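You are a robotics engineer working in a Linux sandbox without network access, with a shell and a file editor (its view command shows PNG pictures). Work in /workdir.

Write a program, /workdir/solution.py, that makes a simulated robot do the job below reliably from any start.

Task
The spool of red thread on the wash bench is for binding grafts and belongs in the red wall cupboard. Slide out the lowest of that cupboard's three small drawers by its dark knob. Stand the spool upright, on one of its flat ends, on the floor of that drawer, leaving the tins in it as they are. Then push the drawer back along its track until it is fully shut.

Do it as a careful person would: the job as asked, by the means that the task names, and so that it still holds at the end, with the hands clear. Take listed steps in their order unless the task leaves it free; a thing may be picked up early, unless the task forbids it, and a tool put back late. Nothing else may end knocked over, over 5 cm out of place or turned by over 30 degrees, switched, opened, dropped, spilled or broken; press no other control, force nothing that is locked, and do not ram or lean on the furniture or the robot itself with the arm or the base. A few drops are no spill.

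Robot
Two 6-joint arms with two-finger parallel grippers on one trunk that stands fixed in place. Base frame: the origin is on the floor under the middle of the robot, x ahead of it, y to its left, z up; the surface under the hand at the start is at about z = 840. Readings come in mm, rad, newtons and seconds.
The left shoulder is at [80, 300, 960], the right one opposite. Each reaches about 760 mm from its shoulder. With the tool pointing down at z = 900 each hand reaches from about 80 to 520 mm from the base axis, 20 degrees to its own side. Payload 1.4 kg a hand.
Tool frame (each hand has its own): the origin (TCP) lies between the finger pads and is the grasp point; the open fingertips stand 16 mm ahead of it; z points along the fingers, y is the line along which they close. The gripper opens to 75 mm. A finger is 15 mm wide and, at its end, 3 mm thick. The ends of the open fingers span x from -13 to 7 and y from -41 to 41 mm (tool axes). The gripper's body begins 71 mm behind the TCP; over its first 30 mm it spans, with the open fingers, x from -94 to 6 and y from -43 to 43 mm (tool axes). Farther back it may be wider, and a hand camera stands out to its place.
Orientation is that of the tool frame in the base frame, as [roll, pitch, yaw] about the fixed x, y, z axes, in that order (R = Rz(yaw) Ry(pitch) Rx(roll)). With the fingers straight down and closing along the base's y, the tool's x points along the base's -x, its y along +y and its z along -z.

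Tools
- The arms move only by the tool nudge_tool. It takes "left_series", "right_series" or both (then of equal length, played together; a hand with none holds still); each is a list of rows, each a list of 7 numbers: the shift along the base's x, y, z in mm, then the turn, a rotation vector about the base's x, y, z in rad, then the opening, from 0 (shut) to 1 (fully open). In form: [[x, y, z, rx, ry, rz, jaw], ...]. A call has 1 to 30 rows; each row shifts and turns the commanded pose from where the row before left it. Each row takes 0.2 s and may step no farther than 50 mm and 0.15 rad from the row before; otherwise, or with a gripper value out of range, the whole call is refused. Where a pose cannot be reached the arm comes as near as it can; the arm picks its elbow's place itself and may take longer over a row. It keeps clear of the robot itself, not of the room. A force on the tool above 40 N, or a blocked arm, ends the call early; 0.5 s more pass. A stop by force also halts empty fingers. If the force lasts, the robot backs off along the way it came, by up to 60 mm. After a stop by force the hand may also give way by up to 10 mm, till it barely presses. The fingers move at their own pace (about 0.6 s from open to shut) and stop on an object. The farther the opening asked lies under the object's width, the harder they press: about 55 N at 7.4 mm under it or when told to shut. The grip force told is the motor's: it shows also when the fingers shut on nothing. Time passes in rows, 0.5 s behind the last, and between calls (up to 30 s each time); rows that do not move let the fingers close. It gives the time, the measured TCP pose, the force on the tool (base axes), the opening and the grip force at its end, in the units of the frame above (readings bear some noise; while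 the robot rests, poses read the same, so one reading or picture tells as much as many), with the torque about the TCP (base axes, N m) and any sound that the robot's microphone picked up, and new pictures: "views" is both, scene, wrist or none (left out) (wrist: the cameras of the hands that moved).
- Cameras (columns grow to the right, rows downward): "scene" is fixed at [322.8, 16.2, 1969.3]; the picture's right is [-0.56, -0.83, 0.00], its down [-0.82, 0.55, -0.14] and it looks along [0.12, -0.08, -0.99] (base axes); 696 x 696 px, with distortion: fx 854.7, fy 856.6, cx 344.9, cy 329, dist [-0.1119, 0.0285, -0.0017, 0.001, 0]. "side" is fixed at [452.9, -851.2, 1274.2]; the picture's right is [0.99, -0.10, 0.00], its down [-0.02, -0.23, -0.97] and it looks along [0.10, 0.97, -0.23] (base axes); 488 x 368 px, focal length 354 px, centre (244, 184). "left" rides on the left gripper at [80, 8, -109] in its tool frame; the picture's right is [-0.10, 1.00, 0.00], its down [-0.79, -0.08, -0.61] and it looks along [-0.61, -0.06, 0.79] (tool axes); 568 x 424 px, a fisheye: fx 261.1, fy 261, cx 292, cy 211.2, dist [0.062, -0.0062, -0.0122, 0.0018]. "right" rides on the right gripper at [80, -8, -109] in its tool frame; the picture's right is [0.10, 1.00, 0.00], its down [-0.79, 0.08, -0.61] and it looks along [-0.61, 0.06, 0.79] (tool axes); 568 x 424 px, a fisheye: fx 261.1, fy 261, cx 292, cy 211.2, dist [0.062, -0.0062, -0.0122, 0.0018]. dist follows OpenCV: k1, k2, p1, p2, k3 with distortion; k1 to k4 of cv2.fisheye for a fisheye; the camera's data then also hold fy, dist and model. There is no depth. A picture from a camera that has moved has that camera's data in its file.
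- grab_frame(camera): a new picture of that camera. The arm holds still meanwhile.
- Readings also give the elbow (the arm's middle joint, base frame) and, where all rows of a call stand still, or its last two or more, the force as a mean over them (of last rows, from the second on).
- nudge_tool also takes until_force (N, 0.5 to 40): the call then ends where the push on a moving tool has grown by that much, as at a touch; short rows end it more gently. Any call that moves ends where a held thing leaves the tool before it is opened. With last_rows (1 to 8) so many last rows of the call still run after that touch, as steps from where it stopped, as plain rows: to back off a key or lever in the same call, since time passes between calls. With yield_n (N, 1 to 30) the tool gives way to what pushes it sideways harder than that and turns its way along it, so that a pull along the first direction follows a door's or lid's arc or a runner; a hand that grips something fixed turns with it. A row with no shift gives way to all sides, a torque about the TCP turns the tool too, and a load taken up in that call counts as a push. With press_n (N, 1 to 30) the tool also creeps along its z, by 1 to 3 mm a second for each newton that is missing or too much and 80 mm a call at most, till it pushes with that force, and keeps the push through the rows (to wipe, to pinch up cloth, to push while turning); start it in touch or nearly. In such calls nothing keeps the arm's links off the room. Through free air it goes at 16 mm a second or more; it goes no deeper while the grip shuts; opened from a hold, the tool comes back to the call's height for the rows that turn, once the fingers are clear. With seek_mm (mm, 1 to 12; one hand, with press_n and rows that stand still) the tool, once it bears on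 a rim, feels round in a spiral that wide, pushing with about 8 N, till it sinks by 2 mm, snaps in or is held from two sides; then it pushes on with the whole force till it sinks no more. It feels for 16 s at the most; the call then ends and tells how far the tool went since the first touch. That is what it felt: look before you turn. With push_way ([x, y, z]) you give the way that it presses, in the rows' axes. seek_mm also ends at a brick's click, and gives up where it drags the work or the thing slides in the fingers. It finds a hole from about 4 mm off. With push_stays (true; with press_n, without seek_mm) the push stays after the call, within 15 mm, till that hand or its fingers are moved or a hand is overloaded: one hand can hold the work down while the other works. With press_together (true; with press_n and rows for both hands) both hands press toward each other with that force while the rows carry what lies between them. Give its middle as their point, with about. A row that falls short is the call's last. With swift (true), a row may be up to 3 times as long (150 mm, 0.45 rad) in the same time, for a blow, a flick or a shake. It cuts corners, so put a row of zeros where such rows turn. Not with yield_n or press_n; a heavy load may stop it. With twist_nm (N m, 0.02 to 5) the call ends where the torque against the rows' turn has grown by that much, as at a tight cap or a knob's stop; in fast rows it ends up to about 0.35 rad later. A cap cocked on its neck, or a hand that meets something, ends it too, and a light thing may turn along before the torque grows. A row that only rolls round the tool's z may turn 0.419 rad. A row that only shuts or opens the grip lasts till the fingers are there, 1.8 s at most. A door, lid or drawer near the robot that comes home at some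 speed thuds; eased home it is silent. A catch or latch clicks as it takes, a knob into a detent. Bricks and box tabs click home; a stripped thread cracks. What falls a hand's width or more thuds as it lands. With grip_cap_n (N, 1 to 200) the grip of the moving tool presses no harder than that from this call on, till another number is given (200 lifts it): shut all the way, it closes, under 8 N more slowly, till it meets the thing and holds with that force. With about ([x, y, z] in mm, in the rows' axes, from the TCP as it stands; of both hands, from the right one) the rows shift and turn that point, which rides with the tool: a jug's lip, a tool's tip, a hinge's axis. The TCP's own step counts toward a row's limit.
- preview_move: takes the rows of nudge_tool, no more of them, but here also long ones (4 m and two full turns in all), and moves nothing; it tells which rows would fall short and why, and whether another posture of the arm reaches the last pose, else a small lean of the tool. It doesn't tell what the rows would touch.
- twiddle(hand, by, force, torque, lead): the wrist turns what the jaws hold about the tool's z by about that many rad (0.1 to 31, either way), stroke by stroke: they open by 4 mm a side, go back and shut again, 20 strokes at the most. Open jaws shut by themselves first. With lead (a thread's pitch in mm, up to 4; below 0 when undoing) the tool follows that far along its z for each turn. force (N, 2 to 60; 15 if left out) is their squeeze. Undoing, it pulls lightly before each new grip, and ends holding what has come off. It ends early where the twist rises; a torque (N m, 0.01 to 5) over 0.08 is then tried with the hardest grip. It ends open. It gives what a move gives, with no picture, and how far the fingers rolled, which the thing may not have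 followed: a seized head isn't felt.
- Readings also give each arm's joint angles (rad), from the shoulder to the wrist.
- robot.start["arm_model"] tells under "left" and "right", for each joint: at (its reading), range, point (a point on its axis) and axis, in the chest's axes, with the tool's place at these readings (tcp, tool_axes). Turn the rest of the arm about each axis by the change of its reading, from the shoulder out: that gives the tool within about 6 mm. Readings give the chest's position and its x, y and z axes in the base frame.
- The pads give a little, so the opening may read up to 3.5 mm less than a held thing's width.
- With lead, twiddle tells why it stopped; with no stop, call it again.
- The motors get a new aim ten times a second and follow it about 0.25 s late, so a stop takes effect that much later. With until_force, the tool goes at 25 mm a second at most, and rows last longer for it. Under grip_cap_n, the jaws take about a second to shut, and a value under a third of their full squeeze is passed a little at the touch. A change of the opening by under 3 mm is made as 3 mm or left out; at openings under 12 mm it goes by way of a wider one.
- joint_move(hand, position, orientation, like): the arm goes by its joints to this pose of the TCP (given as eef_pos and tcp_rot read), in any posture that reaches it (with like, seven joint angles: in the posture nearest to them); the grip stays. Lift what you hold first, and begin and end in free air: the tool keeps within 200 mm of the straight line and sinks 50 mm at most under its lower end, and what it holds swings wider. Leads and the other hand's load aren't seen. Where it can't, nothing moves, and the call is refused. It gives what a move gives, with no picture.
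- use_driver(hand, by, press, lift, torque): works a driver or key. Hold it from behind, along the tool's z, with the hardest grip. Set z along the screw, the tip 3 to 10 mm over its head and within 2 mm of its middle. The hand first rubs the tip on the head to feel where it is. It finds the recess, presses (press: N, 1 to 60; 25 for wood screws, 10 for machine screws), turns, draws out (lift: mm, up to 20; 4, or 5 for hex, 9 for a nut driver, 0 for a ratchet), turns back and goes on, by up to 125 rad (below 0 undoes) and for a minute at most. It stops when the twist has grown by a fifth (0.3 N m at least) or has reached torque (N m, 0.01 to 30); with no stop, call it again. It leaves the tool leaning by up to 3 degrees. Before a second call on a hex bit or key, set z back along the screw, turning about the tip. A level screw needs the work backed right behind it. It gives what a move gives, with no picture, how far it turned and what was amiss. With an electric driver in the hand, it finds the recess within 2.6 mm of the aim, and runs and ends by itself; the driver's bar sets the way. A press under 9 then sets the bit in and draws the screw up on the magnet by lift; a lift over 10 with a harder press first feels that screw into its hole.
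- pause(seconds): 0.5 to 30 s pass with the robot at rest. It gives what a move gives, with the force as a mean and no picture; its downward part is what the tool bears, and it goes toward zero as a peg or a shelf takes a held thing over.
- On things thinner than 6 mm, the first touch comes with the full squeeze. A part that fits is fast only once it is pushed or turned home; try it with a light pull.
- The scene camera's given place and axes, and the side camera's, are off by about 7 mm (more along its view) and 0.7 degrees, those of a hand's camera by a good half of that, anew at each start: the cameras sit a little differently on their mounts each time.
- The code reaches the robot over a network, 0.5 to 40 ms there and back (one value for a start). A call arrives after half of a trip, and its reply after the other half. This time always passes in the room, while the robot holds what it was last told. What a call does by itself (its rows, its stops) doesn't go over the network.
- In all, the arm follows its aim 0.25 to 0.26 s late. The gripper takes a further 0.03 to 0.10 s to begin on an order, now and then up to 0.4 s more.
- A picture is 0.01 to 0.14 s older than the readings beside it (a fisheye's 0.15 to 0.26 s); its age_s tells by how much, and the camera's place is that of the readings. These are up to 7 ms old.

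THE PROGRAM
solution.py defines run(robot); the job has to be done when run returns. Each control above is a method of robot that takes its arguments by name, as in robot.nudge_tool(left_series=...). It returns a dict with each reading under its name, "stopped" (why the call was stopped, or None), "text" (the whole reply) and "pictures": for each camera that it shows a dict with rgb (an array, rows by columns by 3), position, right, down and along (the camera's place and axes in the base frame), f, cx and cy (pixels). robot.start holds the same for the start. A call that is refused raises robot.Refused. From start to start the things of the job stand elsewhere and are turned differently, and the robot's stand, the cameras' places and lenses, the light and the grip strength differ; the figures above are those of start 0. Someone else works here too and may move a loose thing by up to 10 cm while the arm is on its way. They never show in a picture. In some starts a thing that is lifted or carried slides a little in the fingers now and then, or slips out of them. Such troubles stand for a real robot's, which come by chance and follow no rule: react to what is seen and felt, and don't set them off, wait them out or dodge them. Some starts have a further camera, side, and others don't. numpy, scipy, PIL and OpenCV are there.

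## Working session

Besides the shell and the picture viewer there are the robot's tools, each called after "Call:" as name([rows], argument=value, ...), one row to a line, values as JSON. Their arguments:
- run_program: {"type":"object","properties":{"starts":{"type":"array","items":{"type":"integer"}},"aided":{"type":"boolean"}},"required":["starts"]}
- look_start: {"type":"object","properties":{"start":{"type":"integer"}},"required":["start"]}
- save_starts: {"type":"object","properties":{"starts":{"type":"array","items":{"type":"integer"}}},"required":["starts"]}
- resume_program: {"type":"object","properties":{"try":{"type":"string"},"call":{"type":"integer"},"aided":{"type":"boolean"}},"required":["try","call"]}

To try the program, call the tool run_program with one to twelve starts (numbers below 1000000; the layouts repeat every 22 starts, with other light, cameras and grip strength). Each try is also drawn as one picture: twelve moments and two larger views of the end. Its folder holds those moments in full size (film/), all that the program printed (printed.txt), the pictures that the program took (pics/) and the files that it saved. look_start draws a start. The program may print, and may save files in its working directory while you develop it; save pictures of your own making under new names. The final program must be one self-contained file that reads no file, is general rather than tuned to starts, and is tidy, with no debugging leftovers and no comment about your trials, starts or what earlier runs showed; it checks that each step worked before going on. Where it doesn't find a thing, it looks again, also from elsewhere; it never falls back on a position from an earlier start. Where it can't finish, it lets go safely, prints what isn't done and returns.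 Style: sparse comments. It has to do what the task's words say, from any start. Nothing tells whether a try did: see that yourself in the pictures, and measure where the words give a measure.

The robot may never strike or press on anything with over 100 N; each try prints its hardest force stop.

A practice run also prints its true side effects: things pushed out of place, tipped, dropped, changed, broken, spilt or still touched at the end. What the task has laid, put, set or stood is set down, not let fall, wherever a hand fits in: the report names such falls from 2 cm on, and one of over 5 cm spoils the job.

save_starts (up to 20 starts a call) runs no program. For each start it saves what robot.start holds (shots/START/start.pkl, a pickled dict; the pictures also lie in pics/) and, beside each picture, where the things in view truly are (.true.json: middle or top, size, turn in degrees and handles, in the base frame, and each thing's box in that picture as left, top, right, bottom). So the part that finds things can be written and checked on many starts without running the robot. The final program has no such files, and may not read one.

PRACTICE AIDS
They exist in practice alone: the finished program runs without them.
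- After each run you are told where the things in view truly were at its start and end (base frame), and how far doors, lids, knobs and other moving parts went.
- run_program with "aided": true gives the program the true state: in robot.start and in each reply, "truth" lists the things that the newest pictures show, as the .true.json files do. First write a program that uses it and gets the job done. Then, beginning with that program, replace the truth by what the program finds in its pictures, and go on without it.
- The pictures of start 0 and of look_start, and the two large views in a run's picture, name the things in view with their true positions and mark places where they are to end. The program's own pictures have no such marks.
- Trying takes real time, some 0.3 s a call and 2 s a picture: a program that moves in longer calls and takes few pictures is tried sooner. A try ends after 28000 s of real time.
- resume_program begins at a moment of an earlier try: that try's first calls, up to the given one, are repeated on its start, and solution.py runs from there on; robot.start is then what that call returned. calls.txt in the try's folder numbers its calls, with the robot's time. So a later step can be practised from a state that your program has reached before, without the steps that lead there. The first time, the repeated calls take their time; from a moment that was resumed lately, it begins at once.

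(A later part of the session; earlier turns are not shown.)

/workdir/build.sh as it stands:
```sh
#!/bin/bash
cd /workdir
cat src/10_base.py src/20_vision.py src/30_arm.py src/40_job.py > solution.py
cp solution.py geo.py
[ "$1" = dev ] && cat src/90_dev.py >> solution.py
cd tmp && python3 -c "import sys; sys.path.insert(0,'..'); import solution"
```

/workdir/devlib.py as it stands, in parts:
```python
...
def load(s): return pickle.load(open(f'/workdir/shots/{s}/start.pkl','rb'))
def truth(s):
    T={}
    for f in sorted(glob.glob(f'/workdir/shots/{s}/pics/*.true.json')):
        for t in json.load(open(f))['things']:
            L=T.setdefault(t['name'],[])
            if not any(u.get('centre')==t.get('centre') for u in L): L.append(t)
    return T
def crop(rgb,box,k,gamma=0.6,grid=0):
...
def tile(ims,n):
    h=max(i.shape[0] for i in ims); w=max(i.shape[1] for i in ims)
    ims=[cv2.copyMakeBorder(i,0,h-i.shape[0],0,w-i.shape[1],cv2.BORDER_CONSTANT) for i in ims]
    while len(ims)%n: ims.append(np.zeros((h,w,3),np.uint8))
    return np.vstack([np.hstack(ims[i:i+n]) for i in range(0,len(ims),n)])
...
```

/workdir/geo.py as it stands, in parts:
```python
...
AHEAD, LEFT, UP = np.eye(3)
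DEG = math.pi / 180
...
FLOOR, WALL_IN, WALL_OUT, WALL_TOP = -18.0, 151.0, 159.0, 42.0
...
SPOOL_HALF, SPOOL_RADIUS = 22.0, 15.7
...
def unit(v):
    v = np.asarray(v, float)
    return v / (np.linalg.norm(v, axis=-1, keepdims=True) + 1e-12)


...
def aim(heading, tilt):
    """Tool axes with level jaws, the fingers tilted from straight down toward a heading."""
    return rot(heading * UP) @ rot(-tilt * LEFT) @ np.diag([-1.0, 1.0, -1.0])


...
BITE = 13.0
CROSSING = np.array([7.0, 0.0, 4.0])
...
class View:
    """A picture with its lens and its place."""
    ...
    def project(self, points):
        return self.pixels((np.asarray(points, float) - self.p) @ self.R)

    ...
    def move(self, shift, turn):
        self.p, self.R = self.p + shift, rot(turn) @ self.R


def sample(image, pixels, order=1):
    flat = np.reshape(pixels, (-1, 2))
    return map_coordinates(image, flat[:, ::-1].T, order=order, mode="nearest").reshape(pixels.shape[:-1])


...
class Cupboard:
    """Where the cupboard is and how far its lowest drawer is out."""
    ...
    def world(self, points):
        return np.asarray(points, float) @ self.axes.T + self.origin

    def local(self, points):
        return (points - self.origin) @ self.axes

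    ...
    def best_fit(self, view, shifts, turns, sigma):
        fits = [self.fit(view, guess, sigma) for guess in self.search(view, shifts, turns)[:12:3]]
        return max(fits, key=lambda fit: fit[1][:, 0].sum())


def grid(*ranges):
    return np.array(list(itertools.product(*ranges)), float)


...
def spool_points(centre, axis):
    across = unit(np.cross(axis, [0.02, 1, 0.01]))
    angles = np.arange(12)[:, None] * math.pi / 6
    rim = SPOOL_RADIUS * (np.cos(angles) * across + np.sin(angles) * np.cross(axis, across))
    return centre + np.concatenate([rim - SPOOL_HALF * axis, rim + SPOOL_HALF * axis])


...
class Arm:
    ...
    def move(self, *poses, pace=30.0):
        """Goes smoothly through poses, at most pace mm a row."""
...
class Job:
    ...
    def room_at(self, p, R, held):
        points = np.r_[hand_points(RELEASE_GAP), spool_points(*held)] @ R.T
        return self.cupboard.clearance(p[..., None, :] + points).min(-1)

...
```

```bash
cd /workdir && ./build.sh && cat > t_dr.py <<'E'
from geo import *
from devlib import *
import sys
np.set_printoptions(precision=2, suppress=True, linewidth=200)
ims=[]
for run in sorted(glob.glob('runs/009_*')+glob.glob('runs/010_*')):
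    L,F=pickle.load(open(run+'/log.pkl','rb'))
    sc=[o for n,k,o in L if n=='grab_frame' and k['camera']=='scene']
    if len(sc)<2: continue
    o=sc[-1]; v=View(o['pictures']['scene'])
    s=int(run.split('start')[1]); K=np.array(truth(s)['grafting drawer'][0]['handles'][0])-[5.5,0,0]
    print(run,[(t['name'],(np.array(t['centre'])-K).tolist(),t.get('size')) for t in o['truth'] if 'tin' in t['name'][-4:] or 'spool' in t['name']])
    c=Cupboard(K); c.out=158.4
    st=np.arange(-24,25,3)
    x,f=c.best_fit(v,grid(st,st,(-15,0,15)),[np.zeros(3)],[24,24,12,.008,.008,.008,3]); v.move(x[:3],x[3:6])
    X,Y=np.meshgrid(np.arange(40,-150,-.66),np.arange(175,-175,-.66),indexing='ij')
    P=c.world(np.stack([X,Y,0*X+FLOOR],-1)); at=v.project(P)
    im=np.stack([sample(v.rgb[...,k],at) for k in (2,1,0)],-1)
    ims.append((255*np.clip(im/140,0,1)**.6).astype(np.uint8))
cv2.imwrite('tmp/a.png',tile(ims,2))
E
python3 t_dr.py
```

```text
runs/009_start0 [('thread spool', [-36.5, -96.0, 4.0], [32.0, 30.0, 44.0]), ('grafting wax tin', [-69.5, 118.0, -7.0], [74.0, 74.0, 22.0]), ('grafting wax tin', [-68.5, 1.0, -7.0], [74.0, 74.0, 22.0])]
runs/010_start1 [('thread spool', [-37.5, -94.0, 4.0], [32.0, 30.0, 44.0]), ('grafting wax tin', [-69.5, 118.0, -7.0], [74.0, 74.0, 22.0]), ('grafting wax tin', [-68.5, 1.0, -7.0], [74.0, 74.0, 22.0])]
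runs/010_start11 [('thread spool', [-19.5, -95.0, 4.0], [32.0, 30.0, 44.0]), ('grafting wax tin', [-69.5, 118.0, -7.0], [74.0, 74.0, 22.0]), ('grafting wax tin', [-68.5, 1.0, -7.0], [74.0, 74.0, 22.0])]
runs/010_start17 [('thread spool', [-17.5, -98.0, 4.0], [32.0, 30.0, 44.0]), ('grafting wax tin', [-69.5, 118.0, -7.0], [74.0, 74.0, 22.0]), ('grafting wax tin', [-68.5, 1.0, -7.0], [74.0, 74.0, 22.0])]
runs/010_start3 [('thread spool', [-29.5, -96.0, 4.0], [32.0, 30.0, 44.0]), ('grafting wax tin', [-69.5, 118.0, -7.0], [74.0, 74.0, 22.0]), ('grafting wax tin', [-68.5, 1.0, -7.0], [74.0, 74.0, 22.0])]
runs/010_start6 [('thread spool', [-25.5, -94.0, 4.0], [32.0, 30.0, 44.0]), ('grafting wax tin', [-69.5, 118.0, -7.0], [74.0, 74.0, 22.0]), ('grafting wax tin', [-68.5, 1.0, -7.0], [74.0, 74.0, 22.0])]
```

View /workdir/tmp/a.png

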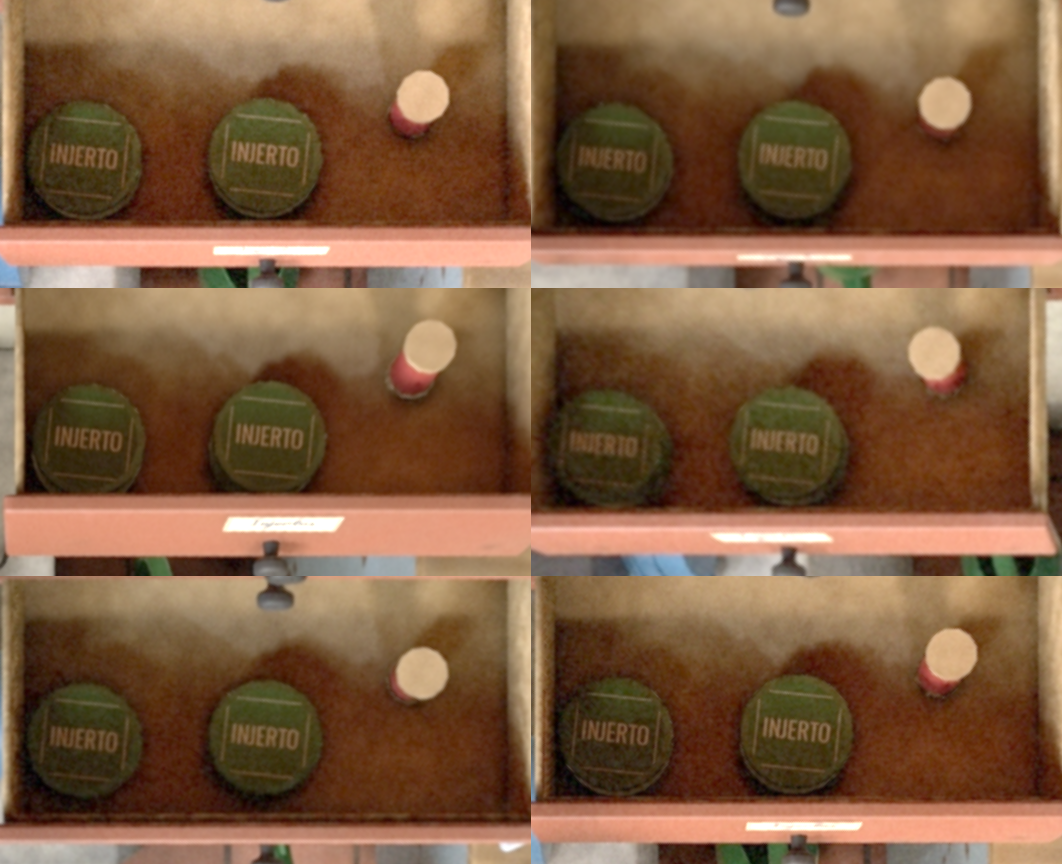

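```bash
cd /workdir && cat > t_arc.py <<'E'
from geo import *
from devlib import *
np.set_printoptions(precision=0, suppress=True, linewidth=200)
class Rb: pass
def line(arm,p,R):
    centre = p - R @ [44, 0, 166.5] - arm.base
    outward = unit(centre * [1, 1, 0]); normal = np.cross(UP, outward)
    link = unit(R[:, 2] - (R[:, 2] @ normal) * normal)
    return centre - 74 * link - 20 * outward
def onspan(arm,p,R,span):
    p=p.copy()
    for _ in range(4):
        w=line(arm,p,R); n=np.linalg.norm(w); p[0]-=(n-span)/(w[0]/n)
    return p
for s in (0,1,10,17):
  r=Rb(); r.start=load(s); T=truth(s); j=Job(r); j.lane=-95
  j.cupboard.origin=np.array(T['grafting drawer'][0]['handles'][0])-[5.5,0,0]; j.cupboard.out=158
  for gt in (58,):
    Rg=aim(0,gt*DEG); held=(CROSSING - (SPOOL_HALF - BITE) * Rg[2], Rg[2])
    for slack in (5,10,20,30):
      best=[]
      for tilt in np.arange(54,84,.5):
        R=aim(0,tilt*DEG); foot=(spool_points(*held)@R[2]).min()
        p0=j.cupboard.world([-30,-95,FLOOR-foot])
        for k in (0,.4,.8,1.2,1.6,2):
            rooms=[];ps=[]
            for i in range(-1,22):
                R=aim(0,(tilt+k*i/2)*DEG); p=onspan(j.right,p0+5*i*UP,R,516.3-slack); rooms.append(j.room_at(p,R,held)); ps.append(j.cupboard.local(p)[::2])
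            best.append((min(rooms),tilt,k,ps[1],ps[-1],np.array(rooms[::3])))
      best.sort(key=lambda b:-b[0])
      print(s,gt,slack,'%.1f'%best[0][0],*best[0][1:],'| k:',[(k,'%.1f'%max(b[0] for b in best if b[2]==k)) for k in (0,.4,.8,1.2,1.6,2)])
E
python3 t_arc.py
```

```text
0 58 5 8.3 57.5 1.2 [-40.  21.] [-111.  126.] [ 8. 13. 19. 26. 34. 30. 22. 25.] | k: [(0, '-4.5'), (0.4, '-2.0'), (0.8, '6.1'), (1.2, '8.3'), (1.6, '8.2'), (2, '8.2')]
0 58 10 8.1 59.0 1.6 [-38.  21.] [-65. 126.] [ 8. 12. 20. 29. 36. 42. 48. 53.] | k: [(0, '-4.8'), (0.4, '-1.9'), (0.8, '5.9'), (1.2, '8.0'), (1.6, '8.1'), (2, '7.3')]
0 58 20 8.0 62.0 1.2 [-35.  22.] [-102.  127.] [ 8. 10. 18. 26. 34. 41. 33. 32.] | k: [(0, '-5.0'), (0.4, '-1.1'), (0.8, '6.5'), (1.2, '8.0'), (1.6, '8.0'), (2, '5.1')]
0 58 30 8.0 65.0 1.6 [-31.  23.] [-55. 128.] [ 8. 10. 18. 28. 32. 33. 35. 36.] | k: [(0, '-4.6'), (0.4, '-1.2'), (0.8, '6.4'), (1.2, '7.6'), (1.6, '8.0'), (2, '3.6')]
1 58 5 8.0 63.0 1.2 [-33.  22.] [-95. 127.] [ 8. 10. 19. 26. 35. 42. 38. 37.] | k: [(0, '-4.7'), (0.4, '-2.0'), (0.8, '7.2'), (1.2, '8.0'), (1.6, '8.0'), (2, '3.3')]
1 58 10 8.0 64.5 1.6 [-31.  23.] [-51. 128.] [ 8. 10. 18. 28. 31. 31. 32. 33.] | k: [(0, '-4.6'), (0.4, '-0.4'), (0.8, '6.6'), (1.2, '7.7'), (1.6, '8.0'), (2, '2.3')]
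1 58 20 8.0 67.0 1.6 [-31.  23.] [-51. 128.] [ 8.  8. 16. 26. 28. 28. 29. 30.] | k: [(0, '-4.5'), (0.4, '-1.0'), (0.8, '4.9'), (1.2, '6.2'), (1.6, '8.0'), (2, '-0.5')]
1 58 30 10.3 54.0 2 [-163.   22.] [-182.  127.] [10. 13. 17. 20. 21. 22. 28. 40.] | k: [(0, '-4.8'), (0.4, '-0.6'), (0.8, '3.4'), (1.2, '6.3'), (1.6, '8.3'), (2, '10.3')]
10 58 5 8.0 66.5 1.6 [-31.  23.] [-47. 128.] [ 8.  9. 17. 26. 26. 26. 26. 26.] | k: [(0, '-3.0'), (0.4, '3.3'), (0.8, '6.1'), (1.2, '7.2'), (1.6, '8.0'), (2, '0.4')]
10 58 10 7.7 68.0 1.6 [-30.  23.] [-45. 128.] [ 8.  9. 15. 23. 23. 23. 22. 22.] | k: [(0, '-3.1'), (0.4, '4.2'), (0.8, '5.2'), (1.2, '6.6'), (1.6, '7.7'), (2, '0.4')]
10 58 20 7.1 70.5 1.6 [-30.  24.] [-46. 129.] [ 7.  8. 12. 21. 20. 20. 20. 20.] | k: [(0, '-1.6'), (0.4, '1.2'), (0.8, '3.1'), (1.2, '5.0'), (1.6, '7.1'), (2, '-1.7')]
10 58 30 15.3 54.0 2 [-167.   22.] [-174.  127.] [15. 16. 17. 18. 17. 16. 23. 36.] | k: [(0, '2.6'), (0.4, '8.6'), (0.8, '10.2'), (1.2, '11.9'), (1.6, '13.6'), (2, '15.3')]
17 58 5 6.9 71.0 1.6 [-29.  24.] [-43. 129.] [ 7.  8. 12. 19. 18. 17. 17. 16.] | k: [(0, '-1.2'), (0.4, '0.9'), (0.8, '3.4'), (1.2, '4.9'), (1.6, '6.9'), (2, '-2.1')]
17 58 10 10.2 54.0 1.6 [-164.   22.] [-224.  127.] [10. 16. 22. 30. 37. 44. 55. 70.] | k: [(0, '3.4'), (0.4, '1.9'), (0.8, '6.8'), (1.2, '8.5'), (1.6, '10.2'), (2, '8.9')]
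17 58 20 34.6 54.0 2 [-187.   22.] [-194.  127.] [35. 36. 37. 39. 38. 37. 40. 48.] | k: [(0, '13.8'), (0.4, '18.0'), (0.8, '29.2'), (1.2, '31.0'), (1.6, '32.8'), (2, '34.6')]
17 58 30 59.8 54.0 2 [-212.   22.] [-231.  127.] [60. 63. 66. 69. 70. 71. 74. 79.] | k: [(0, '24.3'), (0.4, '22.3'), (0.8, '23.7'), (1.2, '40.4'), (1.6, '57.8'), (2, '59.8')]
```

```bash
cd /workdir && grep -n "spot_spool\|plan_grip\|grab_frame" runs/010_start6/dev.txt | sed -n 6,30p | cut -c1-150; cat > t_col.py <<'E'
from geo import *
from devlib import *
ims=[]
for run,idx in (('010_start6',None),('010_start19',None)):
    L,F=pickle.load(open(f'runs/{run}/log.pkl','rb'))
    fr=[i for i,(n,k,o) in enumerate(L) if n=='grab_frame' and k['camera']=='right']
    for i in (fr[1:4] if run.endswith('6') else fr[:1]):
        v=View(L[i][2]['pictures']['right'])
        a=crop(np.clip(v.rgb,0,255).astype(np.uint8),(150,90,430,330),1.25)
        m=cv2.applyColorMap(np.clip((v.red+v.blue+.2)*170,0,255).astype(np.uint8),cv2.COLORMAP_TURBO)
        m2=cv2.applyColorMap(np.clip((v.red)*170,0,255).astype(np.uint8),cv2.COLORMAP_TURBO)
        ims.append(np.vstack([a]+[cv2.resize(q[90:330,150:430],None,fx=1.25,fy=1.25) for q in (m,m2)]))
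cv2.imwrite('tmp/a.png',tile(ims,4))
E
python3 t_col.py
```

```text
50:52   #30 grab_frame {'camera': 'right'} [([476.0, -237.0, 862.0], 0)] [158.4]
52:52 spot_spool -> [ 480.9 -240.6  862. ] right bias [0.  0.  4.6] twist [-1.7 -1.3  0. ] mount [4.8 3.2 3. ]
53:52 plan_grip -> ([-1.2  1.5 16.8], R(h-52.0 t74.0)) 
55:58   #32 grab_frame {'camera': 'right'} [([476.0, -237.0, 862.0], 0)] [158.4]
57:58 spot_spool -> [ 481.3 -237.2  862. ] right bias [0.  0.  0.7] twist [-1.5  1.2  0. ] mount [4.6 3.1 3.1]
61:59   #34 grab_frame {'camera': 'right'} [([476.0, -237.0, 862.0], 0)] [158.4]
62:59 spot_spool -> None right bias [0.  0.  0.7] twist [-1.5  1.2  0. ] mount [4.3 2.9 3.2]
65:65   #37 grab_frame {'camera': 'right'} [([476.0, -237.0, 862.0], 0)] [158.4]
67:65 spot_spool -> [ 481.5 -241.2  862. ] right bias [0.  0.  5.2] twist [-2.  -1.5 -0. ] mount [4.6 3.1 3.1]
68:65 plan_grip -> ([-1.2  1.5 16.8], R(h-52.0 t74.0)) 
70:70   #39 grab_frame {'camera': 'right'} [([476.0, -237.0, 862.0], 0)] [158.4]
72:70 spot_spool -> [ 481.  -236.8  862. ] right bias [0.  0.  0.7] twist [-1.4  1.3  0. ] mount [4.4 3.  3.2]
76:71   #41 grab_frame {'camera': 'right'} [([476.0, -237.0, 862.0], 0)] [158.4]
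77:71 spot_spool -> None right bias [0.  0.  0.7] twist [-1.4  1.3  0. ] mount [4.3 3.  3.1]
80:77   #44 grab_frame {'camera': 'right'} [([476.0, -237.0, 862.0], 0)] [158.4]
82:77 spot_spool -> [ 480.2 -240.7  862. ] right bias [ 0.  -0.   4.5] twist [-1.8 -1.   0. ] mount [4.4 3.  3.1]
83:77 plan_grip -> ([-1.2  1.5 16.8], R(h-52.0 t74.0)) 
85:82   #46 grab_frame {'camera': 'right'} [([476.0, -237.0, 862.0], 0)] [158.4]
87:82 spot_spool -> [ 480.9 -236.8  862. ] right bias [ 0.  -0.   0.5] twist [-1.3  1.3  0. ] mount [4.3 3.  3.1]
91:84   #48 grab_frame {'camera': 'right'} [([476.0, -237.0, 862.0], 0)] [158.4]
92:84 spot_spool -> None right bias [ 0.  -0.   0.5] twist [-1.3  1.3  0. ] mount [4.2 2.9 3.2]
95:89   #51 grab_frame {'camera': 'right'} [([476.0, -237.0, 862.0], 0)] [158.4]
97:89 spot_spool -> [ 481.8 -240.9  862. ] right bias [ 0.  -0.   5.5] twist [-1.9 -1.1  0. ] mount [4.3 3.  3.1]
98:89 plan_grip -> ([ 0.8  0.9 17. ], R(h48.0 t52.0)) 
100:93   #53 grab_frame {'camera': 'right'} [([476.0, -237.0, 862.0], 0)] [158.4]
```

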